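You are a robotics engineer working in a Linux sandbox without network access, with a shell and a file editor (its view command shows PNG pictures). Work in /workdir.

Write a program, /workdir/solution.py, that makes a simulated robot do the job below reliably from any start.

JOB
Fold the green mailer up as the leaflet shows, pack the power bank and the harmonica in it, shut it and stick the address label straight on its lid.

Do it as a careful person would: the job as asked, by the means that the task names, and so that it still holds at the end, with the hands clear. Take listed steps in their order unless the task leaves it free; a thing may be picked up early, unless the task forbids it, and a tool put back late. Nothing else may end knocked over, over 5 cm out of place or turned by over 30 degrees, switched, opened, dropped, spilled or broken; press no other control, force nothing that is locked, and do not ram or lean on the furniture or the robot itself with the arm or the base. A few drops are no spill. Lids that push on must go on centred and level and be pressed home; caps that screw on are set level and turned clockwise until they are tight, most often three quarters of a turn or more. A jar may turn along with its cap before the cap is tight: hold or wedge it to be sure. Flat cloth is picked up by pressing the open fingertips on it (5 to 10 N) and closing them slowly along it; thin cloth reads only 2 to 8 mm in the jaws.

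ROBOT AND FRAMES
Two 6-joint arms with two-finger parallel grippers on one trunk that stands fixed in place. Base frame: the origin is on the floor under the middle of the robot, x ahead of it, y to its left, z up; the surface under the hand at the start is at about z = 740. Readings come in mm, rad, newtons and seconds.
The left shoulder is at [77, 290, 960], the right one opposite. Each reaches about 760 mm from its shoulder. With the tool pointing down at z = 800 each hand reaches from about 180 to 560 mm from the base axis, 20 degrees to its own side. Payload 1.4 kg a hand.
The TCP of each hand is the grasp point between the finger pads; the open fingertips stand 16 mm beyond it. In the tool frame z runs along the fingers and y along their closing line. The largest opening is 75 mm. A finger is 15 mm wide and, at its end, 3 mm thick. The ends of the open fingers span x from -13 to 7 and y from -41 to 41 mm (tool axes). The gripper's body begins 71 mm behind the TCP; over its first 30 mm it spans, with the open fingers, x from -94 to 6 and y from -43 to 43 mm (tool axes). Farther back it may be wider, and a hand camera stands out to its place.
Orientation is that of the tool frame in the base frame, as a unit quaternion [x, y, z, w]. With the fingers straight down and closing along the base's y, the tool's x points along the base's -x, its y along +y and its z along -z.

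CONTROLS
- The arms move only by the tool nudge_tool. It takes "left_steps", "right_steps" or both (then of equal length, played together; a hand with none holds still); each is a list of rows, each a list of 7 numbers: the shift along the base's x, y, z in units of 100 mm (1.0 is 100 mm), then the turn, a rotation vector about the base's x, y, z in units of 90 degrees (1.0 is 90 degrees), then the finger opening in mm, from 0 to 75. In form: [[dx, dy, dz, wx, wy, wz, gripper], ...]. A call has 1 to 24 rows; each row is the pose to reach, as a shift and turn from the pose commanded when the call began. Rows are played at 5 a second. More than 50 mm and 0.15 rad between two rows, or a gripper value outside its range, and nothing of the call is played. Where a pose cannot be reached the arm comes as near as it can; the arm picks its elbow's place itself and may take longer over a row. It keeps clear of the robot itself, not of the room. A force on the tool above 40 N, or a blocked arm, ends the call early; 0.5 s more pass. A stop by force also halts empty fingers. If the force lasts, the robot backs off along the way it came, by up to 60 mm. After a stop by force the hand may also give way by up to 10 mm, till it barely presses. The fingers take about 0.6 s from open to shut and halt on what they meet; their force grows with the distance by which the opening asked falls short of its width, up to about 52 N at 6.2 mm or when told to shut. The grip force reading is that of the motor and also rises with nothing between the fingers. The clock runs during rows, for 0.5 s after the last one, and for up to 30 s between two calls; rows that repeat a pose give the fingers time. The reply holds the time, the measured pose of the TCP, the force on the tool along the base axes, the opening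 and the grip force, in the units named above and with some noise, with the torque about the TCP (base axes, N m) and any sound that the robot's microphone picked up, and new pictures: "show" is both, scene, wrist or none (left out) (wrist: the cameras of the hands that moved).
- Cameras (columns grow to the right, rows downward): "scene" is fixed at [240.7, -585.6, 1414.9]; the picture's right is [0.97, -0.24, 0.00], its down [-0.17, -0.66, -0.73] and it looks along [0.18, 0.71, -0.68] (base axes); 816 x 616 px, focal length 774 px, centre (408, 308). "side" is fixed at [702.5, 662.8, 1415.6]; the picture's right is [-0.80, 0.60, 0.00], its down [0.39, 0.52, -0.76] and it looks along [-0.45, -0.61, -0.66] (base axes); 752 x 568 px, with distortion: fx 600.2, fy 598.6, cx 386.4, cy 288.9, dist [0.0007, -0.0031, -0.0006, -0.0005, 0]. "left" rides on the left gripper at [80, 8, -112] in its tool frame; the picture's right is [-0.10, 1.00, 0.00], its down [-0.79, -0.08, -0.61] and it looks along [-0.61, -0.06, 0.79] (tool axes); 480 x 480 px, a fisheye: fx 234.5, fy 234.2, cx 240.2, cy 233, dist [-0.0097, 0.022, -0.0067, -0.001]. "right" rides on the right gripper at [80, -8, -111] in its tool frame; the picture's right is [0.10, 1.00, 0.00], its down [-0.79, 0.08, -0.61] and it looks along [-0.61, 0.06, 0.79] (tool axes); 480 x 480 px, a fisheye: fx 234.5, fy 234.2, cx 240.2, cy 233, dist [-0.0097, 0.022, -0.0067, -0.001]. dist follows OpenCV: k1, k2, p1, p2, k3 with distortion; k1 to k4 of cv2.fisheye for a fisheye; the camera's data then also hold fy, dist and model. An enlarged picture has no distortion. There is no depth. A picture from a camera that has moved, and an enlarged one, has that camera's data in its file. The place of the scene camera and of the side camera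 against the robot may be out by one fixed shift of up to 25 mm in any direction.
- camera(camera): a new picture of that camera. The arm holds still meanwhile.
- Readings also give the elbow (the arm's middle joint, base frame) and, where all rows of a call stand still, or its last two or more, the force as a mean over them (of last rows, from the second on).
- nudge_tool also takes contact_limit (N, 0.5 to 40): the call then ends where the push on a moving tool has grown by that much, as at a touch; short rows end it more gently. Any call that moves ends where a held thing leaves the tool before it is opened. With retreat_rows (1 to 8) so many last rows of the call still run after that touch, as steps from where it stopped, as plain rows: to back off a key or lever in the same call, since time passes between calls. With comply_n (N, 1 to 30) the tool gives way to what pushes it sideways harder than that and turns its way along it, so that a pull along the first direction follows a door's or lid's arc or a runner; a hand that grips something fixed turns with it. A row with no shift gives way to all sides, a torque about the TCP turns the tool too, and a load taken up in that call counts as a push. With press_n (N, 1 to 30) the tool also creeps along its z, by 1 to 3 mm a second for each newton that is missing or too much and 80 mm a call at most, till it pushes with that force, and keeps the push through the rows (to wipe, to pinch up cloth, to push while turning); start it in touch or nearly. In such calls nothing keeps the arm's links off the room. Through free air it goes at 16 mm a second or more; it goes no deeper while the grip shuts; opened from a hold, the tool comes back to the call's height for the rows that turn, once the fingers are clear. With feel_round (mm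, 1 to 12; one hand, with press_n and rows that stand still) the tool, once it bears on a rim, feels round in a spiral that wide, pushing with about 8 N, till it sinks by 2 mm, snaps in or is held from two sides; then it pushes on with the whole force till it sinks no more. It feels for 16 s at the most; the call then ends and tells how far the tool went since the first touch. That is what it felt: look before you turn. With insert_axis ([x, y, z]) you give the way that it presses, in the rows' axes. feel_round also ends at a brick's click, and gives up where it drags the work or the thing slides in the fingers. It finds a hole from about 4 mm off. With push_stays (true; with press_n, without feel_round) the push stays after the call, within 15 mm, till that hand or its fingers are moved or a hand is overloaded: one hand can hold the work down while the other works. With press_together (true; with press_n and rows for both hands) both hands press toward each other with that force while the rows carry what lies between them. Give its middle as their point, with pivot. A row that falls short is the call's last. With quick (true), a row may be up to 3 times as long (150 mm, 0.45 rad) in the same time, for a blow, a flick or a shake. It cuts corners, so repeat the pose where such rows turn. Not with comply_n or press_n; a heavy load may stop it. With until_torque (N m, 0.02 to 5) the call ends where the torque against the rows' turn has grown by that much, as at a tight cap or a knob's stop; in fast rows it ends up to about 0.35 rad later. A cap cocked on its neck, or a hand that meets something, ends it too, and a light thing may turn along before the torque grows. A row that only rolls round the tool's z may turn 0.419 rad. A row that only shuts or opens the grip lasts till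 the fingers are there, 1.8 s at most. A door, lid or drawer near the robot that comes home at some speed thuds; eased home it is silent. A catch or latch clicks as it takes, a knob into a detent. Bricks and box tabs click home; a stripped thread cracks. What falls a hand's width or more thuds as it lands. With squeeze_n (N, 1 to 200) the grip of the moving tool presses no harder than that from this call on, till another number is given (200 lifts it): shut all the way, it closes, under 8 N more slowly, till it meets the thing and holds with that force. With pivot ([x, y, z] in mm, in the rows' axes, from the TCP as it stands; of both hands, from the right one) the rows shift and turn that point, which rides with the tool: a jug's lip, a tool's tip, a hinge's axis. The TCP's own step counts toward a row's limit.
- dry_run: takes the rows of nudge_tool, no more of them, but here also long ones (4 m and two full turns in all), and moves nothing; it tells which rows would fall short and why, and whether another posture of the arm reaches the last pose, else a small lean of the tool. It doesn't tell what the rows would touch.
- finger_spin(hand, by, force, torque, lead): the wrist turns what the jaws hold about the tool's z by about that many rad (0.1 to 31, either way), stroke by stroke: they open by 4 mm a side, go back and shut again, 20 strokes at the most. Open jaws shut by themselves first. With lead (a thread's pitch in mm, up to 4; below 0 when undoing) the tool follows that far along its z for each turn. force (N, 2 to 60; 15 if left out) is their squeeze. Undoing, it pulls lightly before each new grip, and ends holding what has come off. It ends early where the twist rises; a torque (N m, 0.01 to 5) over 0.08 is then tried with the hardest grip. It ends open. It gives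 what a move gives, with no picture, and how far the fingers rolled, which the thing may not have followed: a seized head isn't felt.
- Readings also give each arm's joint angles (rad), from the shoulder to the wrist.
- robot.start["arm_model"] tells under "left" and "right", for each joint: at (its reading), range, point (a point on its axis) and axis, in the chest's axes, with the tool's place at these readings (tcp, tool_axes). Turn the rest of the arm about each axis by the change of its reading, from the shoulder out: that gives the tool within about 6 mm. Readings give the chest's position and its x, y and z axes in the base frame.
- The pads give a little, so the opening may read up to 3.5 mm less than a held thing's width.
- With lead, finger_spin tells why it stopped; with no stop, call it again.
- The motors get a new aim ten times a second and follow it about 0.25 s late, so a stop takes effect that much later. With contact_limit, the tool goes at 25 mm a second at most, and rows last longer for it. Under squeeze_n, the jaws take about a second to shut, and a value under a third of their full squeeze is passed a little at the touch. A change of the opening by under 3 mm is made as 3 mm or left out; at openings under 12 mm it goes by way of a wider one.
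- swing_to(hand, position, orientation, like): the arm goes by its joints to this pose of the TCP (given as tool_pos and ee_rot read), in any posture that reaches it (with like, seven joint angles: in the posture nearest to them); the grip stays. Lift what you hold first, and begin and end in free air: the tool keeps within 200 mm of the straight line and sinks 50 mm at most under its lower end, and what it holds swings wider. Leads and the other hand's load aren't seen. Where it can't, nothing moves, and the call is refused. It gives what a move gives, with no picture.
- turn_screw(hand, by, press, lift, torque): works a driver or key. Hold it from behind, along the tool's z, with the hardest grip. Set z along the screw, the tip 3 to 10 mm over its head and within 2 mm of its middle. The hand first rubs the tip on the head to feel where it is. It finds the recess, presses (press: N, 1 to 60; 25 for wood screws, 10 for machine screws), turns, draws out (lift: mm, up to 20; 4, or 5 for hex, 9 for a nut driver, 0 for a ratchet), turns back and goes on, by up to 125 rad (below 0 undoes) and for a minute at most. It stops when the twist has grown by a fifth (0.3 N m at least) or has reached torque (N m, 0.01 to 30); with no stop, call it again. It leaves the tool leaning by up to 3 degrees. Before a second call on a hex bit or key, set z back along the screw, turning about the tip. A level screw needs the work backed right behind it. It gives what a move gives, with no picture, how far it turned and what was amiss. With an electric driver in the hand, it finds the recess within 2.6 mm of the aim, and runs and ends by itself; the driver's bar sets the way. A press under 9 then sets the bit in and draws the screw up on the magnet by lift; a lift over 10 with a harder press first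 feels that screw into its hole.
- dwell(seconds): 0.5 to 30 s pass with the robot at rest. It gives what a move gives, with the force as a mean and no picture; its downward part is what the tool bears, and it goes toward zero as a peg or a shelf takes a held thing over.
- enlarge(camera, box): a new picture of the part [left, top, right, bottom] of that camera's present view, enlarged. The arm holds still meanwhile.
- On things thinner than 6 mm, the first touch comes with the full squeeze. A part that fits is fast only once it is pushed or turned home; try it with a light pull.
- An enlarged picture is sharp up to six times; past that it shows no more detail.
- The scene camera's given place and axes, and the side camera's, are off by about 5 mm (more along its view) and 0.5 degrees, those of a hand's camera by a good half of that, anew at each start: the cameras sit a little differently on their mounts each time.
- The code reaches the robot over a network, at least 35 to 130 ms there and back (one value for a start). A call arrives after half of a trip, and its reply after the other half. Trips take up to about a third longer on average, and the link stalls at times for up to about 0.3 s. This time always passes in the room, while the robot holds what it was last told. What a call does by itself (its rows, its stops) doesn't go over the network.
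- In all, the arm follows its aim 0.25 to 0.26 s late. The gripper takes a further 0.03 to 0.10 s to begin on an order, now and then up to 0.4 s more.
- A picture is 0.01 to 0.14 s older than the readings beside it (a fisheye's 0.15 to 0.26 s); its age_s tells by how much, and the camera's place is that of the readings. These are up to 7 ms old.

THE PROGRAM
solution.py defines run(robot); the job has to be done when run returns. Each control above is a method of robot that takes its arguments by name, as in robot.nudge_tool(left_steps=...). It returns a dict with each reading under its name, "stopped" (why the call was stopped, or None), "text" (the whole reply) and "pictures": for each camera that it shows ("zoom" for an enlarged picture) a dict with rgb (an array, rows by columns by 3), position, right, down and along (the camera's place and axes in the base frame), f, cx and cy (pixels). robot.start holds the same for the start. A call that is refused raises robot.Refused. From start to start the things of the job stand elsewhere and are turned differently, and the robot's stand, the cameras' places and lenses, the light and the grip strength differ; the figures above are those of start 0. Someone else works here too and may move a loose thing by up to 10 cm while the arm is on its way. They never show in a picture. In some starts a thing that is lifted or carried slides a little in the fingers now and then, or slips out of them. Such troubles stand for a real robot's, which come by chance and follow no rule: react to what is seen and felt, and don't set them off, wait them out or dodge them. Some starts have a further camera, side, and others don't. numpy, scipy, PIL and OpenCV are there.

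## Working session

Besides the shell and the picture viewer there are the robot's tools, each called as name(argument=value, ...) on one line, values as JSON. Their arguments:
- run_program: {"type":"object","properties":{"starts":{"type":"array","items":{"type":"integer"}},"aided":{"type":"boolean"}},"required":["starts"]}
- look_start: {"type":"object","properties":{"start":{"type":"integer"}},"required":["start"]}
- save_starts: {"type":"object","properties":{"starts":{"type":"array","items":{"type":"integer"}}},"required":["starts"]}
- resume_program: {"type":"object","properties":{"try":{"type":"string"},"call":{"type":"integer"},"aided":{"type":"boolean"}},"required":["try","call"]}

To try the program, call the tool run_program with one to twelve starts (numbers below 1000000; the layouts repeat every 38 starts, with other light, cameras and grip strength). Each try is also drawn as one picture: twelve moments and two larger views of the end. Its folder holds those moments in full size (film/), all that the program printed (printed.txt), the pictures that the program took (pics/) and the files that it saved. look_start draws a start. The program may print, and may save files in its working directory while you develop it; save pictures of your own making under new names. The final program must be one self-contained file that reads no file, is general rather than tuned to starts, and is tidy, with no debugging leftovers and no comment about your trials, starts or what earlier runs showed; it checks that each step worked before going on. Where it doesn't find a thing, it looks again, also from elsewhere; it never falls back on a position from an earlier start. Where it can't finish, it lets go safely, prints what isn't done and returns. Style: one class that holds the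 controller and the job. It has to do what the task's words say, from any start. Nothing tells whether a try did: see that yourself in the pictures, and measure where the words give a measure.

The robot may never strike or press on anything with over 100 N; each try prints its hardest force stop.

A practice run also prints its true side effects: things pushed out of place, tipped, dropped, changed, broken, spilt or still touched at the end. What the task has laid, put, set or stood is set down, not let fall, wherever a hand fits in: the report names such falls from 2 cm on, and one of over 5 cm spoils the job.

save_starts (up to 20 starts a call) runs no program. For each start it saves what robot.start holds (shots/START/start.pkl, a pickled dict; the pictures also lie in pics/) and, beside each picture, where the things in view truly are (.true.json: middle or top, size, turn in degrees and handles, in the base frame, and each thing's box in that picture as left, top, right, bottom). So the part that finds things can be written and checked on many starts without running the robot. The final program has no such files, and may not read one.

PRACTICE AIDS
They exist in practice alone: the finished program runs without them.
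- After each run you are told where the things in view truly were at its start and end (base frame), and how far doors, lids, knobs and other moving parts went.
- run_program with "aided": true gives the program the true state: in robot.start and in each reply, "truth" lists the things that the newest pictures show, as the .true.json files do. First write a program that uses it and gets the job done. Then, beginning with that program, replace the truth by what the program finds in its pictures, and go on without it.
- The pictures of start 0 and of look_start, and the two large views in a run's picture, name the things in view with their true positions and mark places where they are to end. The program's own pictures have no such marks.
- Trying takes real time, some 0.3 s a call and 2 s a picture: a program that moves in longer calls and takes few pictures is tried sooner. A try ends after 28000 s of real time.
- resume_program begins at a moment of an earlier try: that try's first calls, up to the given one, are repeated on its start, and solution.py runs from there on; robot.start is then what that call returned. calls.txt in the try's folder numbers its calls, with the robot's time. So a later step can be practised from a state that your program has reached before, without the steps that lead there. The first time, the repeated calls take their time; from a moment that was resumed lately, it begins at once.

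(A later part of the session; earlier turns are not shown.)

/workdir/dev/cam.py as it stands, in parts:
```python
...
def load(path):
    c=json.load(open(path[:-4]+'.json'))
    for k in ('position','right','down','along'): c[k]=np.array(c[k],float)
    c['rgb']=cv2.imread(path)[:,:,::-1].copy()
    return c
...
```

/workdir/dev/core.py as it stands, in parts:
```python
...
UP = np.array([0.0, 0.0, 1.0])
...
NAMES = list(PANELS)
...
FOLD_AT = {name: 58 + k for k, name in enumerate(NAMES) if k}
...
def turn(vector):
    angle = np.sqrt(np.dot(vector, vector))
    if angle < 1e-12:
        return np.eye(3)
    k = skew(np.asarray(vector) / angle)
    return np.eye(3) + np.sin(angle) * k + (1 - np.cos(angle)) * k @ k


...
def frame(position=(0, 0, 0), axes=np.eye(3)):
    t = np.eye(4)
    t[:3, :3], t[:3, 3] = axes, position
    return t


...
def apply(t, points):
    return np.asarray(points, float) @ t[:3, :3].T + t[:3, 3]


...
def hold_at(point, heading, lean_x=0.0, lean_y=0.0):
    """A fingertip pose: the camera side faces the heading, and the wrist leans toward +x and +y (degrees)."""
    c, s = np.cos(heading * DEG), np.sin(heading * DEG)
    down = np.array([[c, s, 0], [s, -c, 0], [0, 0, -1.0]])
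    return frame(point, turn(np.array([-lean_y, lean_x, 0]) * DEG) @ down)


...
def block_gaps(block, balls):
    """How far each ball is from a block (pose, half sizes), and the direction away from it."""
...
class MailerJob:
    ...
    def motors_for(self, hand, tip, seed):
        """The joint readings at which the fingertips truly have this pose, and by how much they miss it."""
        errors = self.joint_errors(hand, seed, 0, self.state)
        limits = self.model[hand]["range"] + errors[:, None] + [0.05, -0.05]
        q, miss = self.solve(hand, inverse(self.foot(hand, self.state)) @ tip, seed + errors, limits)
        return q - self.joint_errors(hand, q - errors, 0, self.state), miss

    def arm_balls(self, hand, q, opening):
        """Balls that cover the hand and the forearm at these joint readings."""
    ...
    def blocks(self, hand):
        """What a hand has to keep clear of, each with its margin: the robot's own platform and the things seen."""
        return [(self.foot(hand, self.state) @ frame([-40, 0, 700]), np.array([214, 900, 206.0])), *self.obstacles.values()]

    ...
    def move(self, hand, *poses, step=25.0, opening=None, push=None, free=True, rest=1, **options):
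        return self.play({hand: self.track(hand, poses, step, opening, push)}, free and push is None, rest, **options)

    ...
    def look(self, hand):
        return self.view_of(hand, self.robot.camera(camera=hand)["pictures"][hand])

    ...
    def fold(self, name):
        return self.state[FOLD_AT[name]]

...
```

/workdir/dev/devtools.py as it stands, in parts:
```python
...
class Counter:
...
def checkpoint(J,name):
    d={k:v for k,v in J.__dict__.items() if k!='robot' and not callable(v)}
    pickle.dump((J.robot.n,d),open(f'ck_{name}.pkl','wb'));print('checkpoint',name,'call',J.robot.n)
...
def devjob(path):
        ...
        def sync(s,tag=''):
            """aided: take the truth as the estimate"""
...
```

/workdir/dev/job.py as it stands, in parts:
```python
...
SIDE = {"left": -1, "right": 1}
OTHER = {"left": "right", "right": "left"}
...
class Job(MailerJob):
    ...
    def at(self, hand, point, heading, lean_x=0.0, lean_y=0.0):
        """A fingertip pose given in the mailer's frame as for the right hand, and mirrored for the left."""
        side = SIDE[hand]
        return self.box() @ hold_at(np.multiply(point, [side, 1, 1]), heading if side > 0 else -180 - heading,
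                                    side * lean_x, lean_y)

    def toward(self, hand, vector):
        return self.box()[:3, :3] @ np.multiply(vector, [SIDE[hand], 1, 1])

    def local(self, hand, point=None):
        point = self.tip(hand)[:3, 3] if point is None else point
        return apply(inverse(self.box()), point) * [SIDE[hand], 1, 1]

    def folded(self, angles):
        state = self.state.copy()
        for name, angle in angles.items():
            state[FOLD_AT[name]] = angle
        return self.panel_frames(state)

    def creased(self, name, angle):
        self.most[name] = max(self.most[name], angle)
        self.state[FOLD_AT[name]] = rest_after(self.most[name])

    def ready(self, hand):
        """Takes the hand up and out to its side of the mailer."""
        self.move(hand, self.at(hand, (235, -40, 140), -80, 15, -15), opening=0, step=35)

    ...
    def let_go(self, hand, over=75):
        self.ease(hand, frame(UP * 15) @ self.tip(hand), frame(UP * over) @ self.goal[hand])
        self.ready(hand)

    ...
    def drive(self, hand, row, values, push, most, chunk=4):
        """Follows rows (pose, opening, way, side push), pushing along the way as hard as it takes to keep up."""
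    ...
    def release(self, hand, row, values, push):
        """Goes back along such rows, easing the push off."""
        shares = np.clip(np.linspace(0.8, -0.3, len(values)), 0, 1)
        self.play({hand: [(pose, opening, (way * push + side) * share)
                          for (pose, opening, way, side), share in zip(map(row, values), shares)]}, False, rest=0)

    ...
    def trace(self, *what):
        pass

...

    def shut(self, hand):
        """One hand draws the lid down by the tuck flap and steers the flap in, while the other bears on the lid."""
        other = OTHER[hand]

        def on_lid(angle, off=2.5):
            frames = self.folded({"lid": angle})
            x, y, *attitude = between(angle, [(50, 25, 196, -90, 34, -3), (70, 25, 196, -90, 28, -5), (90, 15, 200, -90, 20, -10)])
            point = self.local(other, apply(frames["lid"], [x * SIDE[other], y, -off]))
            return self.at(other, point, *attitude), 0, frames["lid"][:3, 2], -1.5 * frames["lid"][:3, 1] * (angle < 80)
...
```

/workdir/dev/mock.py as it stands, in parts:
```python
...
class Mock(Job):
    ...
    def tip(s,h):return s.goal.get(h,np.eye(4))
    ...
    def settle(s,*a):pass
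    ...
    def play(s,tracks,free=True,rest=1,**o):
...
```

```bash
cd /workdir; python3 - <<'E'
s=open('dev/job.py').read()
s=s[:s.index("    def shut(self, hand):")]+'''    def tuck_row(self, hand, lid, tuck, out, off=3.0):
        """The row for shut fingers on the tuck flap's outside, the given way out from its crease."""
        frames = self.folded({"lid": lid, "tuck": tuck})
        point = self.local(hand, apply(frames["tuck"], [12 * SIDE[hand], 231.2 + out, -off]))
        return self.at(hand, point, 0, 30, -26), 0, frames["tuck"][:3, 2], 0

    def crease_lid(self, hand):
        """Draws the lid down by the tuck flap, which stays outside, and lets it spring back."""
        def row(lid, off=3.0):
            pose, _, way, _ = self.tuck_row(hand, lid, rest + 2, np.interp(lid, [20, 60], [24, 14]), off)
            return pose, 0, way, -UP * np.interp(lid, [15, 35], [2.5, 1])

        rest, first = self.fold("tuck"), self.fold("lid")
        self.move(hand, self.at(hand, (150, 10, 205), 0, 30, -26), row(first, 35)[0], opening=0, rest=0)
        self.move(hand, row(first, 10)[0], step=8)
        push, behind = self.drive(hand, row, np.linspace(first, 66, 16), 1.0, 4)
        self.trace("lid drawn", hand, push, behind)
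        self.creased("lid", 68)
        self.release(hand, row, np.linspace(62, 24, 7), push)
        self.move(hand, row(24, 25)[0], self.at(hand, (150, -20, 205), 0, 30, -26), free=False)
        self.trace("lid free", hand)

    def shut(self, hand):
        """One hand steers the tuck flap in while the other bears on the lid near its hinge, then presses the lid home."""
        other, tuck_row = OTHER[hand], functools.partial(self.tuck_row, hand)

        def on_lid(key, angle, x, out, attitude, off=2.5):
            point = apply(self.folded({"lid": angle})["lid"], [x * SIDE[key], 116.7 + out, -off])
            return self.at(key, self.local(key, point), *attitude)

        def bearing(angle, force, off=2.5):
            return on_lid(other, angle, 5, 21, (-90, 36, 0), off), 0, self.toward(other, [0, -min(0.3 * force, 3), -force])

        def pressing(angle, off=2.5):
            return on_lid(hand, angle, 20, 100, (0, 30, -12), off), 0, -UP, 0

        rest, first = self.fold("tuck"), self.fold("lid")
        self.move(hand, self.at(hand, (150, -40, 205), 0, 30, -26), tuck_row(first, rest, 38, 35)[0], opening=0, rest=0)
        self.move(hand, tuck_row(first, rest, 38, 12)[0], step=8)
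        self.settle(hand, 1.5)
        push, behind = self.drive(hand, lambda lid: tuck_row(lid, rest + 4, 38), np.linspace(first - 3, 50, 8), 1.0, 4)
        self.trace("lid drawn", hand, push, behind)
        self.state[FOLD_AT["lid"]] = 50
        self.move(other, self.at(other, (150, 50, 130), -90, 36, 0), bearing(50, 0, 30)[0], opening=0, rest=0)
        self.move(other, bearing(50, 0, 10)[0], step=8)
        self.settle(other, 1.5)
        self.play({other: [bearing(50, 1, 6)] + [bearing(50, force) for force in (2, 4, 7)]}, False)
        self.trace("lid held", other)
        push, behind = self.drive(hand, lambda angle: tuck_row(50, angle, 38), np.linspace(rest + 8, 116, 12), push, 7)
        self.trace("tuck in", hand, push, behind)
        for lids in ((53, 56, 59), (62, 64, 66, 67)):
            rows = [tuck_row(lid, 116 - 0.4 * (lid - 50), 38) for lid in lids]
            self.play({hand: [(pose, 0, way * push - 1.5 * UP) for pose, _, way, _ in rows],
                       other: [bearing(lid, 7 + 0.3 * (lid - 50)) for lid in lids]}, False, rest=0)
            self.trace("both", hand, lids[-1])
        self.play({other: [bearing(70, force) for force in (13, 15)]}, False)
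        self.load[other] = 15
        here = self.goal[hand] = self.tip(hand)
        self.move(hand, frame(self.toward(hand, [0, -20, 4])) @ here, frame(self.toward(hand, [0, -20, 65])) @ here,
                  pressing(66, 15)[0], step=10, free=False, rest=0)
        self.trace("tuck left", hand)
        self.load[hand], behind = self.drive(hand, pressing, np.arange(68, 93, 3), 3, 16)
        self.trace("lid down", hand, self.load[hand], behind)
        self.state[FOLD_AT["lid"]] = self.state[FOLD_AT["tuck"]] = 90
        self.let_go(other, 50)
        self.trace("lid down", hand)
        self.let_go(hand, 50)
        self.trace("lid free", hand)
'''
open('dev/job.py','w').write(s)
E
cat > dev/m1.py <<'E'
from mock import *
import job;job.checkpoint=lambda *a:0
for x,y in((387,70),):
    print(x);J=Mock(x,y);J.reply=dict(J.reply,text='')
    class R:
        def dwell(s,**k):pass
    J.robot=R()
    for n in NAMES[1:]:J.state[FOLD_AT[n]]=0 if n in('lid','tuck') else 90
    J.state[FOLD_AT['tuck']]=62
    J.crease_lid('right');J.shut('right')
E
cd dev; python3 m1.py
```

```text
387
  shut:564 r:tuck -4 ([0,-6,-36],[5,44,74])
  shut:570 l:lid 4 ([2,4,-28],[12,-59,68])
  shut:570 r:tuck -10 ([-4,-10,-54],[12,-59,68])
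  shut:576/let_go:77 r:lid -7 ([-2,-8,-45],[5,40,69])
```

```bash
cd /workdir; cat > solution.py <<'E'
import sys
sys.path.insert(0,'/workdir/dev')
from job import *
from devtools import *
def run(robot):
    J=devjob('/workdir/runs/058_start29/ck_j.pkl')(robot)
    J.shots=('tuck in','tuck left');J.quiet=False
    J.look('right');J.sync('tuck')
    if J.fold('right top')<80:return
    J.crease_lid('right');J.ready('right');J.look('right');J.sync('lid');J.look('left');checkpoint(J,'k')
    J.shut('right');J.look('left');J.sync('shut');J.robot.dwell(seconds=10);J.look('right');J.sync('shut');checkpoint(J,'l')
E
```

```text
(no output)
```

resume_program(try="runs/058_start29", call=489, aided=true)

```text
start 29: the program ran to its end; ended at 966 s after 47 calls; force stops 0; side effects: none; picture: runs/059_start29/film.png
truly, at the start (base frame, mm): green mailer middle [404.0, -6.0, 741.0], turned -78.0 degrees; power bank middle [446.0, 327.0, 749.0], turned -57.0 degrees; green mailer inside top [408.0, -6.0, 743.0], turned -78.0 degrees; harmonica middle [325.0, 286.0, 749.0], turned -133.0 degrees; address label middle [359.0, -351.0, 815.0], turned -85.0 degrees; green mailer right front ear middle [345.0, -148.0, 741.0], turned to -0.0 degrees (shut 90.0, open 0.0); green mailer left inner wall middle [364.0, 186.0, 741.0], turned to 0.0 degrees (shut 90.0, open 0.0); green mailer left wall top middle [370.0, 155.0, 741.0], turned to 0.0 degrees (shut 90.0, open 0.0); green mailer front wall middle [318.0, -24.0, 741.0], turned to 0.0 degrees (shut 90.0, open 0.0); green mailer left outer wall middle [377.0, 123.0, 741.0], turned to -0.0 degrees (shut 90.0, open 0.0); green mailer right outer wall middle [431.0, -136.0, 741.0], turned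 to -0.0 degrees (shut 90.0, open 0.0); green mailer right wall top middle [438.0, -168.0, 741.0], turned to 0.0 degrees (shut 90.0, open 0.0); green mailer left back ear middle [463.0, 135.0, 741.0], turned to 0.0 degrees (shut 90.0, open 0.0); green mailer right inner wall middle [445.0, -199.0, 741.0], turned to 0.0 degrees (shut 90.0, open 0.0); green mailer left front ear middle [293.0, 99.0, 741.0], turned to -0.0 degrees (shut 90.0, open 0.0); green mailer right back ear middle [515.0, -112.0, 741.0], turned to 0.0 degrees (shut 90.0, open 0.0)
truly, at the end (base frame, mm): green mailer middle [378.0, 71.0, 741.0], turned -88.0 degrees; power bank middle [371.0, 115.0, 752.0], turned 2.0 degrees; harmonica middle [380.0, 42.0, 752.0], turned -178.0 degrees; address label middle [359.0, -351.0, 815.0], turned -85.0 degrees; green mailer left wall top middle [375.0, 171.0, 799.0], turned to 93.6 degrees (shut 90.0, open 0.0); green mailer right wall top middle [382.0, -29.0, 799.0], turned to 94.6 degrees (shut 90.0, open 0.0); green mailer left outer wall middle [375.0, 174.0, 771.0], turned to 89.5 degrees (shut 90.0, open 0.0); green mailer left front ear middle [342.0, 170.0, 770.0], turned to 89.5 degrees (shut 90.0, open 0.0); green mailer right outer wall middle [382.0, -33.0, 771.0], turned to 89.6 degrees (shut 90.0, open 0.0); green mailer left inner wall middle [375.0, 167.0, 771.0], turned to 85.7 degrees (shut 90.0, open 0.0); green mailer right front ear middle [349.0, -30.0, 770.0], turned to 89.5 degrees (shut 90.0, open 0.0); green mailer left lid wing middle [376.0, 161.0, 776.0], turned to 93.9 degrees (shut 90.0, open 0.0); green mailer right inner wall middle [382.0, -25.0, 770.0], turned to 84.7 degrees (shut 90.0, open 0.0); green mailer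 right lid wing middle [382.0, -20.0, 776.0], turned to 93.5 degrees (shut 90.0, open 0.0); label feeder middle [400.0, -347.0, 777.0], turned -85.0 degrees; green mailer lid middle [379.0, 71.0, 797.0], turned to 91.5 degrees (shut 90.0, open 0.0)
truly, parts that move: green mailer right front ear turns from 90 (shut) to 0 (open) degrees: -0 at the start, -0 to 90.1 on the way, 89.5 at the end; green mailer left inner wall turns from 90 (shut) to 0 (open) degrees: 0 at the start, 0 to 85.7 on the way, 85.7 at the end; green mailer left wall top turns from 90 (shut) to 0 (open) degrees: 0 at the start, 0 to 93.8 on the way, 93.6 at the end; green mailer front wall turns from 90 (shut) to 0 (open) degrees: 0 at the start, 0 to 91.3 on the way, 89.3 at the end; green mailer left outer wall turns from 90 (shut) to 0 (open) degrees: -0 at the start, -0 to 89.6 on the way, 89.5 at the end; green mailer right outer wall turns from 90 (shut) to 0 (open) degrees: -0 at the start, -0 to 90.4 on the way, 89.6 at the end; green mailer right wall top turns from 90 (shut) to 0 (open) degrees: 0 at the start, 0 to 99.7 on the way, 94.6 at the end; green mailer left back ear turns from 90 (shut) to 0 (open) degrees: 0 at the start, 0 to 0 on the way, 0 at the end
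tuck #490 [391.0, 70.0, 741.0] -89.0 0 {'Lwing': 93.9, 'Rwing': 93.6, 'lid': -1.2}
   12.2 -8.0 1.0 {tuck:66,lid:22,Rwing:94,Lwing:94};   30.2 3.7 0.0 {lid:29};   48.1 2.1 0.7 {tuck:70,lid:48};   66.0 -0.0 1.0 {lid:67};#496 lid drawn 1.0 -0.0 err [ 1.9 -1.5 -1.3] {tuck:70,lid:67,Rwing:94,Lwing:94}
#498 lid free err [-1.3  0.5  3.1] {Rwing:94,Lwing:94,tuck:65,lid:34}
lid #500 [391.0, 70.0, 741.0] -89.0 0 {'Lwing': 93.9, 'Rwing': 93.5, 'lid': 34.1}
checkpoint k call 501
   39.2 0.5 1.0 {tuck:71,lid:40};   50.0 -0.6 1.1 {tuck:72,lid:50};#506 lid drawn 1.1 -0.6 err [ 1.2  1.3 -0.0] {tuck:72,lid:50,Rwing:94,Lwing:94}
#512 lid held err [ 1.4  8.1 -1.8] {tuck:73,lid:51,Lwing:94,Rwing:94}
   82.4 0.6 1.1 {tuck:78,lid:55};   99.2 3.2 1.2 {tuck:94};   116.0 5.3 1.8 {tuck:110};   116.0 3.6 2.7 {tuck:113};   116.0 1.7 3.4 {tuck:116,lid:54};#518 tuck in 3.4 1.7 err [ 1.0 -1.9 -0.6] {tuck:116,lid:54,Rwing:94,Lwing:94}
#519 both 59 err [ 3.9  1.6 -3.7] {tuck:115,lid:62,Rwing:94,Lwing:94}
#520 both 67 err [ 4.1  1.0 -2.6] {tuck:110,lid:70,Rwing:94,Lwing:94}
#523 tuck left err [0.3 4.4 3.5] {lid:71,tuck:101,Rwing:94,Lwing:94}
   80 -11.0 3 {lid:88,tuck:92,box:(-1,-13,1,0)};   92 4.3 1.0 {lid:91,tuck:89};   92 4.1 1.8 {};   92 4.0 2.5 {};   92 3.9 3.2 {};   92 3.7 3.9 {};#529 lid down 4.6 3.7 err [ 5.4 -3.7  3.7] {lid:91,tuck:89,Rwing:94,Lwing:94,box:(-1,-13,1,0)}
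#531 lid down err [ 5.3 -3.2  3.8] {lid:92,tuck:88,Rwing:94,Lwing:94,box:(-1,-13,1,0)}
#533 lid free err [0.8 2.5 0.8] {Lwing:94,Rwing:94,box:(-1,-13,1,0)}
shut #534 [378.0, 71.0, 741.0] -88.0 0 {'Lwing': 93.9, 'Rwing': 93.5}
shut #536 [378.0, 71.0, 741.0] -88.0 0 {'Lwing': 93.9, 'Rwing': 93.5, 'lid': 91.5}
checkpoint l call 536
```

```bash
cd /workdir; ls runs/00[1-6]*/pics | head -60; python3 - <<'E'
import json
for f in ['scene','right','left','side']:
    try:
        for t in json.load(open(f'/workdir/shots/29/pics/000_{f}.true.json')):
            if 'label' in t['name']:print(f,t)
    except Exception as e:print(e)
E
cat dev/mont.py; cat runs/011_start29/solution.py 2>/dev/null | head -60
```

```text
runs/003_start0/pics:
000_left.json
000_left.png
000_right.json
000_right.png
000_scene.json
000_scene.png
000_side.json
000_side.png
003_scene.json
003_scene.png
004_zoom.json
004_zoom.png
005_zoom.json
005_zoom.png
006_zoom.json
006_zoom.png
007_zoom.json
007_zoom.png
008_zoom.json
008_zoom.png
009_zoom.json
009_zoom.png
010_zoom.json
010_zoom.png
011_zoom.json
011_zoom.png
012_zoom.json
012_zoom.png
013_zoom.json
013_zoom.png

runs/004_start0/pics:
000_left.json
000_left.png
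000_right.json
000_right.png
000_scene.json
000_scene.png
000_side.json
000_side.png
001_zoom.json
001_zoom.png
002_zoom.json
002_zoom.png
003_zoom.json
003_zoom.png
004_zoom.json
004_zoom.png
005_zoom.json
005_zoom.png
006_zoom.json
006_zoom.png
007_zoom.json
007_zoom.png
008_zoom.json
008_zoom.png
009_zoom.json
009_zoom.png
010_zoom.json
string indices must be integers, not 'str'
string indices must be integers, not 'str'
string indices must be integers, not 'str'
string indices must be integers, not 'str'
import sys,cv2,numpy as np
def mont(files,cols,w,out):
    ims=[]
    for f in files:
        im=cv2.imread(f) if isinstance(f,str) else f
        h=int(round(im.shape[0]*w/im.shape[1]))
        im=cv2.resize(im,(w,h),interpolation=cv2.INTER_AREA if w<im.shape[1] else cv2.INTER_CUBIC)
        if isinstance(f,str): cv2.putText(im,'/'.join(f.split('/')[-3::2]),(3,14),0,0.45,(0,255,255),1)
        ims.append(im)
    H=max(i.shape[0] for i in ims)
    rows=(len(ims)+cols-1)//cols
    M=np.zeros((rows*H,cols*w,3),np.uint8)
    for k,i in enumerate(ims):
        M[(k//cols)*H:(k//cols)*H+i.shape[0],(k%cols)*w:(k%cols+1)*w]=i
    cv2.imwrite(out,M)
if __name__=='__main__':
    mont(sys.argv[4:],int(sys.argv[2]),int(sys.argv[3]),sys.argv[1])
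import sys,pickle,copy
sys.path.insert(0,'/workdir/dev')
from core import *
from devtools import *
def run(robot):
    J=MailerJob(robot);dev(J);fixed(J,29)
    b=truth(robot.start)['green mailer'];J.state[BOX_AT]=[*b['centre'][:2],b['yaw']]
    J.spread[56:59,56:59]=np.diag([.1,.1,.01])
    park={'left':hold_at([280,330,950],170),'right':hold_at([280,-330,950],-170)}
    for h,s in(('left',1),('right',-1)):
        J.swing(h,park[h])
    for h,s in(('right',-1),('left',1)):
        for k,(x,y,z,hd,lx,ly,g) in enumerate([(400,60,880,170,0,0,75),(450,40,800,110,-20,10,75),(380,-20,790,200,-10,25,75),(520,20,800,150,-30,10,40),(330,100,790,90,10,-10,0),(350,120,800,200,10,0,0),(430,-60,790,130,-25,25,75)]):
            try: J.move(h,hold_at([x,s*y,z],s*hd,lx,s*ly),opening=g,rest=2)
            except Unfinished as e: print(e);continue
            v=J.look(h);p0=J.tip(h)
            n=J.absorb(v,(30,20,12,8,5,3,2.5,2.5) if k==0 else (10,6,3,2.5))
            print(h,n,'corr',J.tip(h)[:3,3]-p0[:3,3])
        J.move(h,hold_at([380,s*100,900],s*170),park[h])
    checkpoint(J,'cal')
    # drag to canonical
    h='left';B=J.box();G=frame([410,10,740],turn(-90*DEG*UP))
    H=lambda z:hold_at([0,0,z],-90,-15*0,0)
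    J.move(h,B@H(60),B@H(12),opening=70);J.move(h,B@H(3),step=4,push=-6*UP);print(where(J,h));show(J)
    J.move(h,G@H(3),step=4,push=-6*UP);print(where(J,h));show(J)
    J.move(h,G@H(50),step=10,rest=2);show(J)
    J.spread[56:59,56:59]+=np.diag([10,10,5])**2;J.state[BOX_AT]=[410,10,-90]
    print(J.absorb(J.look(h),(20,12,8,5,3,2.5)),J.state[BOX_AT])
    checkpoint(J,'can')
```

View /workdir/runs/059_start29/film.png

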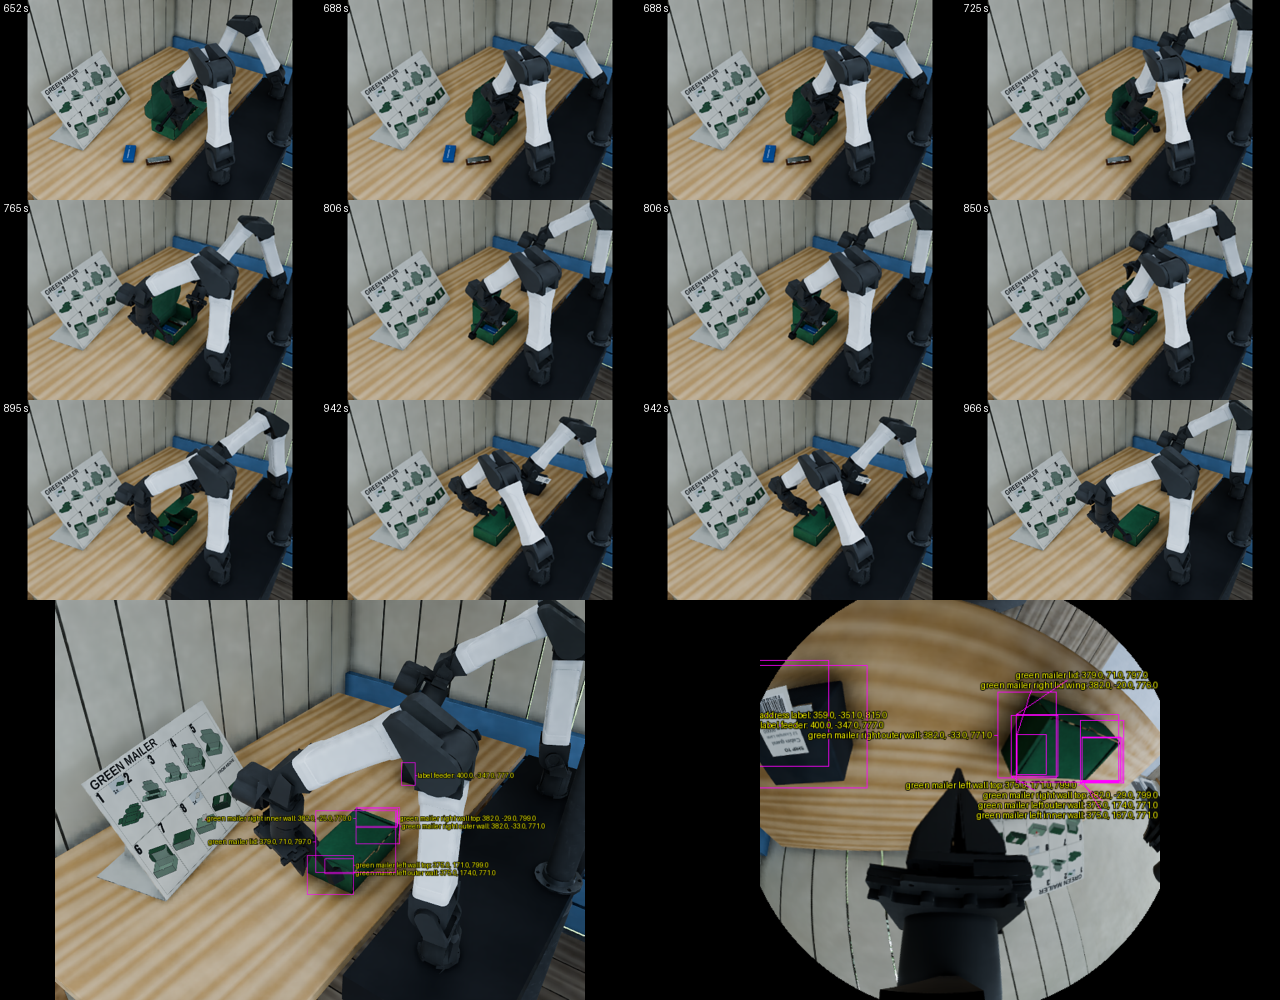

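```bash
cd /workdir; python3 dev/mont.py view/a.png 5 256 runs/003_start0/pics/*zoom.png runs/004_start0/pics/*zoom.png; python3 - <<'E'
import json
for f in ['scene','right']:
    d=json.load(open(f'/workdir/shots/29/pics/000_{f}.true.json'));print(d.keys())
    for t in d[list(d)[-1]] if isinstance(d[list(d)[-1]],list) else []:
        if 'label' in t['name'] or 'power' in t['name']:print(f,t)
E
```

```text
dict_keys(['time_s', 'things'])
scene {'name': 'power bank', 'centre': [446.0, 327.0, 749.0], 'size': [88.0, 46.0, 18.0], 'yaw': -57.0, 'tilt': 0, 'foot_top_z': [740.0, 758.0], 'box': [293, 446, 335, 501]}
scene {'name': 'address label', 'centre': [359.0, -351.0, 815.0], 'size': [56.0, 84.0, 0.0], 'yaw': -85.0, 'tilt': 0, 'foot_top_z': [814.0, 816.0], 'box': [600, 236, 628, 258]}
dict_keys(['time_s', 'things'])
right {'name': 'power bank', 'centre': [446.0, 327.0, 749.0], 'size': [88.0, 46.0, 18.0], 'yaw': -57.0, 'tilt': 0, 'foot_top_z': [740.0, 758.0], 'box': [406, 221, 439, 251]}
right {'name': 'address label', 'centre': [359.0, -351.0, 815.0], 'size': [56.0, 84.0, 0.0], 'yaw': -85.0, 'tilt': 0, 'foot_top_z': [814.0, 816.0], 'box': [41, 140, 98, 205]}
```

View /workdir/view/a.png

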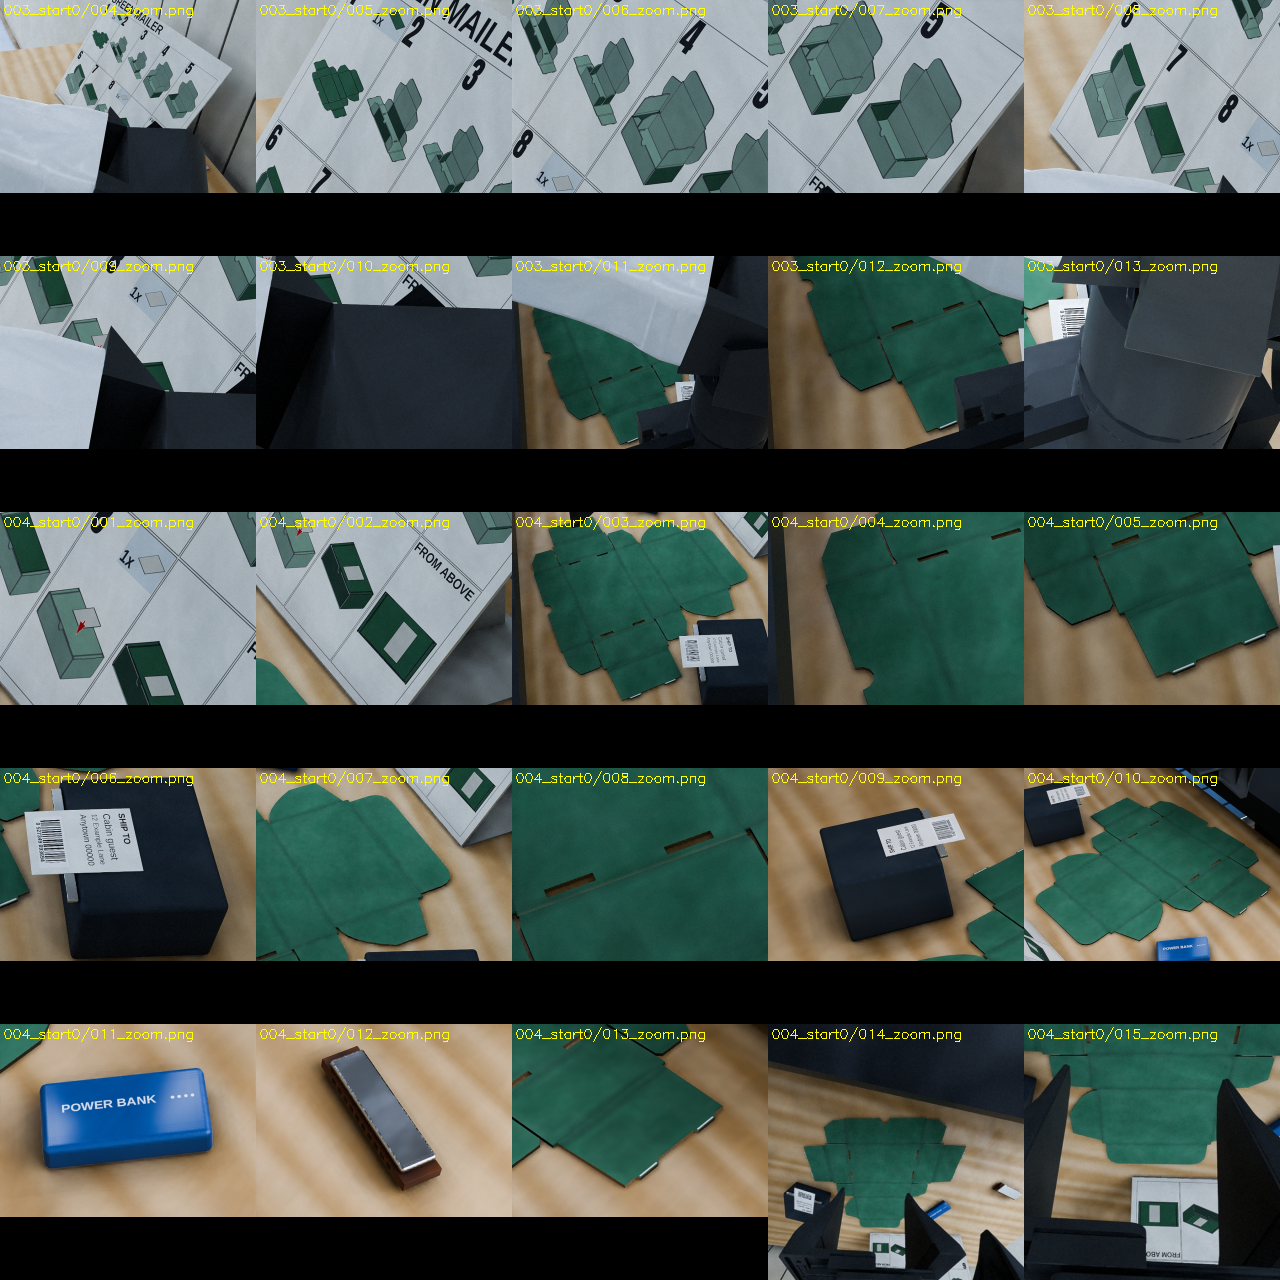

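```bash
cd /workdir; python3 dev/mont.py view/a.png 2 640 runs/004_start0/pics/006_zoom.png runs/004_start0/pics/009_zoom.png runs/004_start0/pics/002_zoom.png runs/004_start0/pics/001_zoom.png; python3 - <<'E'
import cv2,numpy as np
H=cv2.getPerspectiveTransform(np.float32([(413,254),(575,421),(477,549),(322,380)]),np.float32([(-105,60.5),(105,60.5),(105,-60.5),(-105,-60.5)]))
print(cv2.perspectiveTransform(np.float32([[(472,349),(514,394),(448,482),(407,437)]]),H))
E
```

```text
[[[ -7.713829   42.33762  ]
  [ 47.41358    41.638794 ]
  [ 47.61443   -41.7493   ]
  [ -7.5179877 -41.386726 ]]]
```

View /workdir/view/a.png

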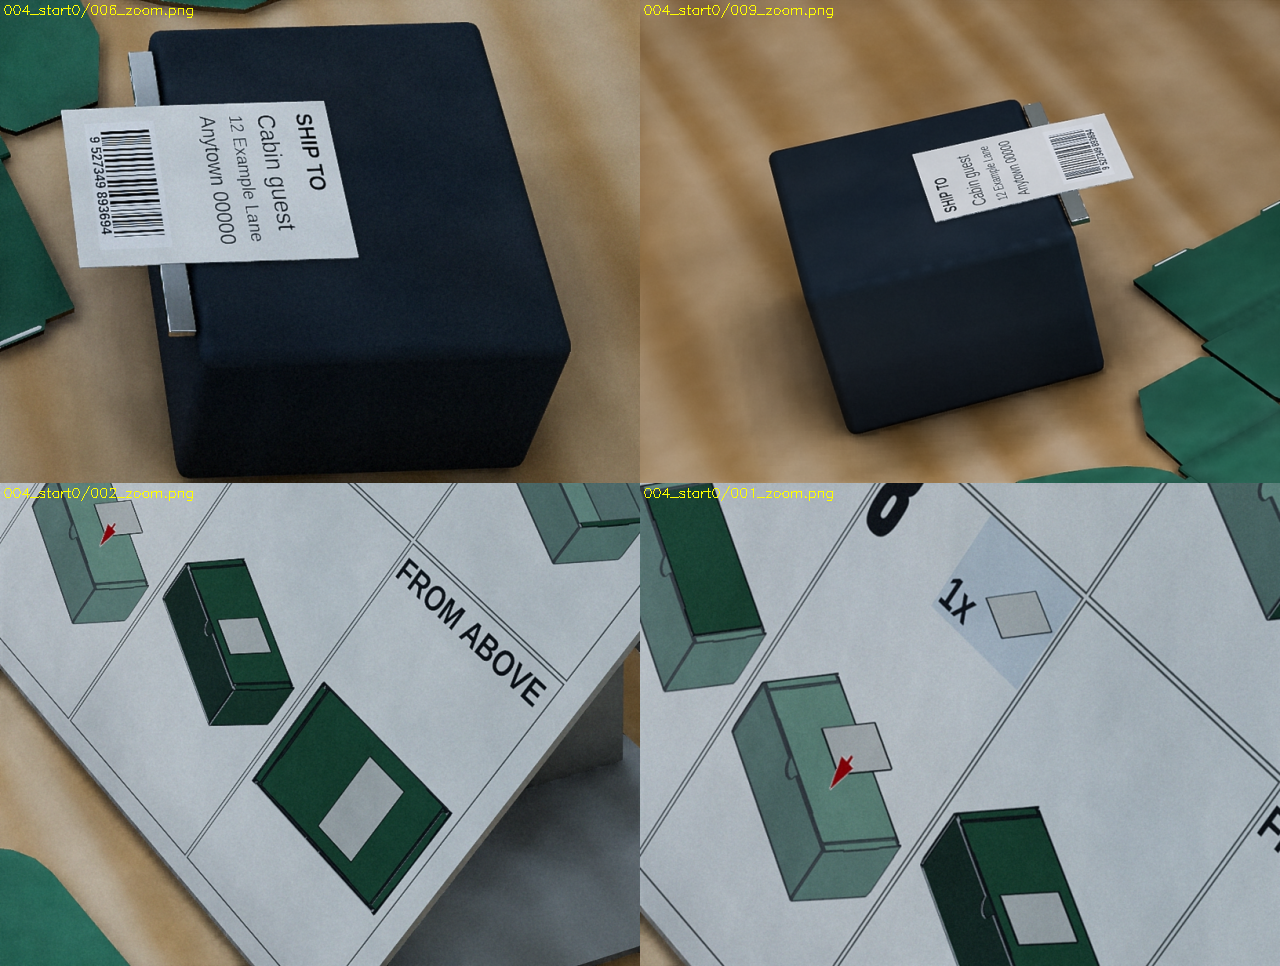

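```bash
cd /workdir; cat view/lay.txt | cut -c1-150; cat > dev/l1.py <<'E'
from mock import *
import json,glob
J=Mock();h='right'
print(np.round(J.model[h]['range']/DEG))
def labels():
    out={}
    for s in range(38):
        for f in glob.glob(f'/workdir/shots/{s}/pics/*.true.json'):
            for t in json.load(open(f))['things']:
                if t['name']=='address label':out[s]=(*t['centre'][:2],t['yaw'])
    return out
def pinch(L,beta,psi,flip,y=-30,x=0,z=0):
    R=turn([-beta*DEG,0,0])@turn(psi*DEG*UP)@np.array([[1,0,0],[0,0,1],[0,-1,0]])@turn(np.pi*flip*UP)
    return L@frame([x,y,z],R)
def margin(p,h='right'):
    best=None
    q,miss=J.motors_for(h,p,J.motors_for(h,hold_at(p[:3,3]+[0,0,60],180),J.joints[h])[0])
    lim=J.model[h]['range'];m=np.minimum(q-lim[:,0],lim[:,1]-q).min()/DEG
    b=J.arm_balls(h,q,16);g=block_gaps(J.blocks(h)[0],b)[0].min();t=(b[:,2]-b[:,3]).min()-TABLE
    return min(m-3,g,t-5) if miss<3 else -miss
if __name__=='__main__':
  Ls=labels()
  for beta in (20,35,50):
    for flip in (0,1):
        print('beta',beta,'flip',flip)
        for psi in (-90,-60,-30,0,30,45,60,75,90):
            ok=[s for s,(x,y,yaw) in Ls.items() if margin(pinch(frame([x,y,815],turn(yaw*DEG*UP)),beta,psi,flip))<0]
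            bx=[round(margin(pinch(frame([x,y,808],turn(-90*DEG*UP)),beta,psi,flip,x=20))) for x,y in((390,-80),(390,0),(390,70),(390,150),(450,0))]
            print('  psi',psi,'bad',len(ok),ok if len(ok)<12 else '',bx)
E
cd dev; time python3 l1.py
```

```text
0  317  -29  -80 |  453  216  151 |  330  402   77 |  443 -248 -102 |
1  374 -183  -19 |  509  200  -66 |  418  299   -7 |  491 -417  -82 |
2  309   52 -125 |  516  180   64 |  320  253  163 |  345 -424 -111 |
3  421   21  124 |  459  352   20 |  339  275  139 |  539 -350  -64 |
4  478 -136  128 |  363  276  -97 |  554  236  -10 |  610 -425  -59 |
5  372 -148  -95 |  551  241   45 |  429  348  102 |  440 -437  -59 |
6  305   -2  -74 |  417  313 -159 |  224  297 -160 |  389 -367 -118 |
7  406  -75  -60 |  430  203 -146 |  361  353  174 |  461 -427 -117 |
8  328  -42  -52 |  510  333  -79 |  301  286 -139 |  567 -286  -95 |
9  386 -197 -123 |  598  241   38 |  328   82 -168 |  475 -526  -71 |
10  313   17 -108 |  501  257   74 |  327  340 -142 |  415 -309  -53 |
11  289   79  -92 |  545  347  168 |  271  397   82 |  417 -278  -69 |
12  398  -62 -106 |  519  297   15 |  402  256    0 |  498 -347  -93 |
13  254  -54 -103 |  398  293  -87 |  229  221 -140 |  366 -397  -73 |
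14  436   17    4 |  453  368  160 |  259  386 -149 |  553 -331  -99 |
15  395   23  -85 |  608  258   67 |  450  346   11 |  439 -323  -72 |
16  316   17 -111 |  451  346 -127 |  301  292    7 |  550 -247  -59 |
17  410   15 -107 |  380  327   -2 |  496  319  -50 |  563 -273  -89 |
18  287 -328   53 |  445   79 -107 |  309   44 -133 |  none |
19  410    7 -126 |  397  281   18 |  605  251 -163 |  656 -240 -111 |
20  432   22  -67 |  460  340  -17 |  291  290  119 |  391 -357  -71 |
21  437 -100  -67 |  540  217  142 |  415  219   67 |  627 -462 -102 |
22  433  -18  -85 |  643  251  -94 |  398  368  136 |  523 -353  -76 |
23  476  -82   -3 |  409  312   -5 |  462  234   19 |  406 -373  -94 |
24  278   89  -83 |  395  451 -150 |  267  461 -173 |  511 -294 -115 |
25  450 -162  -63 |  611  157 -101 |  475  153  178 |  631 -493  -63 |
26  397   31  -85 |  577  229 -164 |  337  299   42 |  488 -223 -106 |
27  439  155  -99 |  366  435  151 |  598  333  128 |  623 -291  -71 |
28  442  -14  -89 |  601  233  -97 |  452  264 -114 |  607 -338 -122 |
29  404   -6  -78 |  446  327  -57 |  325  286 -133 |  359 -351  -85 |
30  457 -163 -139 |  616  155  137 |  435  134  149 |  470 -540  -63 |
31  265 -140  -74 |  283  203  -51 |  385  143 -121 |  286 -507  -55 |
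32  565    0   84 |  497  369  -79 |  306  356 -141 |  541 -286  -98 |
33  351 -100   44 |  304  258  159 |  543  142   65 |  524 -374  -64 |
34  541  -68   50 |  645  212 -121 |  435  262   82 |  477 -400 -110 |
35  412  -83 -125 |  342  285  167 |  500  279   84 |  494 -435  -77 |
36  451  -82  -69 |  585  243 -139 |  491  238   94 |  612 -290  -61 |
37  288   16  -55 |  372  354  135 |  275  236  169 |  517 -400 -107 |
[[-148.0  173.0]
 [ -88.0  118.0]
 [   2.0  175.0]
 [ -88.0   88.0]
 [   2.0  178.0]
 [-118.0  118.0]]
beta 20 flip 0
  psi -90 bad 37  [-25, -32, -38, -57, -32]
  psi -60 bad 21  [-9, -15, -20, -37, -14]
  psi -30 bad 22  [12, 12, -1, -16, 13]
  psi 0 bad 24  [-38, -34, -32, -31, 0]
  psi 30 bad 31  [-5, -53, -54, -33, -14]
  psi 45 bad 30  [-7, -4, -46, -40, -1]
  psi 60 bad 32  [-7, -6, -4, -23, -3]
  psi 75 bad 35  [-4, -6, -5, -1, -3]
  psi 90 bad 36  [-1, -4, -5, -4, -1]
beta 20 flip 1
  psi -90 bad 37  [-41, -44, -46, -59, -39]
  psi -60 bad 37  [-24, -27, -29, -31, -22]
  psi -30 bad 25  [-10, -13, -14, -16, -9]
  psi 0 bad 18  [-43, -48, -4, -6, -10]
  psi 30 bad 20  [-7, -4, -29, -22, -1]
  psi 45 bad 20  [-5, -5, -3, 2, -1]
  psi 60 bad 25  [-1, -4, -3, -1, -1]
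  psi 75 bad 29  [-1, -1, -1, -1, -2]
  psi 90 bad 37  [-8, -5, -5, -8, -9]
beta 35 flip 0
  psi -90 bad 37  [-25, -32, -38, -56, -32]
  psi -60 bad 16  [-7, -14, -20, -41, -14]
  psi -30 bad 16  [26, 21, 0, -23, 26]
  psi 0 bad 19  [12, 12, 10, 7, 42]
  psi 30 bad 26  [-2, -1, 2, -25, 24]
  psi 45 bad 26  [-19, -19, -16, -11, 17]
  psi 60 bad 29  [-19, -18, -13, -5, 7]
  psi 75 bad 34  [-1, -1, -1, 0, -1]
  psi 90 bad 37  [-4, -4, -5, -3, -1]
beta 35 flip 1
  psi -90 bad 37  [-40, -43, -45, -53, -39]
  psi -60 bad 29  [-26, -29, -31, -33, -25]
  psi -30 bad 16  [-14, -18, -20, -22, -14]
  psi 0 bad 9 [2, 4, 6, 19, 21, 27, 29, 31, 36] [0, -7, -10, -12, -4]
  psi 30 bad 10 [2, 4, 6, 9, 19, 25, 27, 28, 30, 31] [-22, -15, -7, -3, 7]
  psi 45 bad 16  [-2, 1, 2, 0, 10]
  psi 60 bad 22  [5, -1, 0, 0, 5]
  psi 75 bad 37  [-12, -9, -9, -8, -12]
  psi 90 bad 37  [-23, -3, -18, -4, -3]
beta 50 flip 0
  psi -90 bad 37  [-25, -32, -38, -62, -32]
  psi -60 bad 14  [-7, -14, -20, -42, -14]
  psi -30 bad 10 [4, 5, 9, 19, 21, 25, 27, 30, 31, 36] [38, 17, 0, -26, 17]
  psi 0 bad 17  [38, 51, 50, 43, 55]
  psi 30 bad 24  [15, 29, 43, 51, 39]
  psi 45 bad 25  [11, 21, 33, 37, 32]
  psi 60 bad 29  [11, 14, 18, 24, 29]
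  psi 75 bad 34  [4, -1, 2, 4, 4]
  psi 90 bad 37  [-20, -4, -4, -16, -19]
beta 50 flip 1
  psi -90 bad 37  [-39, -43, -48, -49, -38]
  psi -60 bad 24  [-28, -32, -34, -38, -27]
  psi -30 bad 13  [-15, -20, -23, -25, -16]
  psi 0 bad 8 [4, 19, 21, 25, 27, 28, 31, 36] [-4, -9, -12, -15, -6]
  psi 30 bad 7 [2, 4, 9, 19, 25, 30, 31] [10, 0, -5, -8, 3]
  psi 45 bad 15  [16, 2, 0, -6, 6]
  psi 60 bad 19  [4, 3, 0, -6, 5]
  psi 75 bad 37  [-17, -15, -4, -7, -17]
  psi 90 bad 37  [-32, -7, -7, -9, -4]
real	0m20.616s
user	0m20.099s
sys	0m0.196s
```

```bash
cd /workdir/dev; cat > l2.py <<'E'
from l1 import *
Ls=labels();Ls[18]=(420,-560,-100)
def info(p):
    q,miss=J.motors_for(h,p,J.motors_for(h,hold_at(p[:3,3]+[0,0,60],180),J.joints[h])[0]);return np.round(q/DEG),round(miss)
for s,(x,y,yaw) in sorted(Ls.items()):
    L=frame([x,y,815],turn(yaw*DEG*UP));out=[]
    for flip in (0,1):
        for psi in (-30,-15,0,15,30):
            ok=[b for b in (20,30,40,50,60,70) if margin(pinch(L,b,psi,flip))>0]
            out.append(f'{ok[0]}-{ok[-1]}' if ok else '  .  ')
        out.append('|')
    print(f'{s:2d} {x:.0f} {y:.0f} {yaw:4.0f}',*out,*(info(pinch(L,40,0,0)) if s in(4,19,25,31,2) else ()))
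E
python3 l2.py
```

```text
[[-148.0  173.0]
 [ -88.0  118.0]
 [   2.0  175.0]
 [ -88.0   88.0]
 [   2.0  178.0]
 [-118.0  118.0]]
 0 443 -248 -102 20-70 20-70 30-70 30-70 40-70 |   .     .   40-70 40-70 40-70 |
 1 491 -417  -82 30-70 30-70 20-70 20-20   .   | 30-70 20-70 20-70 20-70 20-70 |
 2 345 -424 -111 40-70 50-70 50-70 50-70 50-70 | 40-70 50-70 50-70 50-70 60-70 | [ -7.0  -6.0 172.0 -29.0 102.0 -79.0] 4
 3 539 -350  -64 30-70 20-60 20-20   .     .   | 20-70 20-70 20-70 20-70 20-60 |
 4 610 -425  -59   .     .     .     .     .   |   .     .   60-70 20-50   .   | [-15.0  82.0   5.0  85.0  75.0 -96.0] 38
 5 440 -437  -59   .     .     .     .     .   | 30-70 20-70 20-70 20-70 40-60 |
 6 389 -367 -118 20-70 20-70 30-70 40-70 40-70 |   .   70-70 40-70 40-70 50-70 |
 7 461 -427 -117 20-70 20-70 30-70 30-70 30-70 | 20-70 30-70 30-70 30-70 30-70 |
 8 567 -286  -95 20-70 20-70 20-70 20-70 20-70 | 20-70 20-70 20-70 20-70 20-70 |
 9 475 -526  -71 30-30   .     .     .     .   | 20-70 20-70 20-70 20-70   .   |
10 415 -309  -53 40-70   .     .     .     .   | 40-70 30-70 20-70 20-70 20-70 |
11 417 -278  -69 40-70 40-70 40-70 70-70   .   | 40-70 40-70 30-70 20-70 20-70 |
12 498 -347  -93 20-70 20-70 30-70 30-70 20-70 | 30-70 30-70 30-70 20-70 20-70 |
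13 366 -397  -73 50-70   .     .     .     .   | 40-70 40-70 30-70 40-70 30-70 |
14 553 -331  -99 20-70 20-70 20-70 20-70 20-70 | 20-70 20-70 20-70 20-70 20-70 |
15 439 -323  -72 40-70 40-70 40-70   .     .   | 40-70 30-70 30-70 20-70 20-70 |
16 550 -247  -59 20-70 20-70 20-70 20-20   .   | 20-70 20-70 20-70 20-70 20-70 |
17 563 -273  -89 20-70 20-70 20-70 20-70 20-70 | 20-70 20-70 20-70 20-70 20-70 |
18 420 -560 -100 30-70 30-70 30-70   .     .   | 40-70 30-70 30-70 30-70 20-70 |
19 656 -240 -111 20-40 40-60 70-70   .     .   |   .     .     .     .   70-70 | [ 21.0  88.0   5.0  70.0 126.0 -44.0] 13
20 391 -357  -71 40-70 50-70   .     .     .   | 40-70 40-70 30-70 20-70 20-70 |
21 627 -462 -102 60-70   .     .     .     .   |   .     .     .   60-70 40-70 |
22 523 -353  -76 30-70 30-70 20-70 20-30   .   | 30-70 20-70 20-70 20-70 20-70 |
23 406 -373  -94 30-70 40-70 40-70 30-70 70-70 | 40-70 40-70 40-70 30-70 30-70 |
24 511 -294 -115 20-70 20-70 20-70 20-70 30-70 |   .     .   20-70 30-70 30-70 |
25 631 -493  -63   .     .     .     .     .   |   .     .   20-60 20-20   .   | [ -25.0   82.0    5.0   85.0   65.0 -115.0] 25
26 488 -223 -106 20-70 20-70 20-70 20-70 30-70 |   .     .   20-70 30-70 30-70 |
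27 623 -291  -71 70-70   .     .     .     .   |   .     .     .   60-70 40-50 |
28 607 -338 -122 40-50 60-70   .     .     .   |   .   20-20 20-40 20-60 50-70 |
29 359 -351  -85 40-70 50-70 50-70 60-70   .   | 50-70 50-70 40-70 40-70 40-70 |
30 470 -540  -63 20-20   .     .     .     .   | 20-70 20-70 20-70 20-60   .   |
31 286 -507  -55   .     .     .     .     .   |   .     .   60-70 50-70 70-70 | [ -68.0   42.0  171.0  -86.0   42.0 -115.0] 61
32 541 -286  -98 20-70 20-70 20-70 20-70 20-70 | 20-70 20-70 20-70 20-70 20-70 |
33 524 -374  -64 30-70 20-40 20-20   .     .   | 20-70 20-70 20-70 20-70 20-60 |
34 477 -400 -110 20-70 20-70 30-70 30-70 30-70 | 20-70 30-70 30-70 30-70 20-70 |
35 494 -435  -77 30-70 30-70 20-30   .     .   | 30-70 20-70 20-70 20-70 20-70 |
36 612 -290  -61   .   50-60   .     .     .   |   .     .     .   60-60 40-50 |
37 517 -400 -107 20-70 20-70 20-70 30-70 20-70 | 20-70 20-70 20-70 20-70 20-70 |
```

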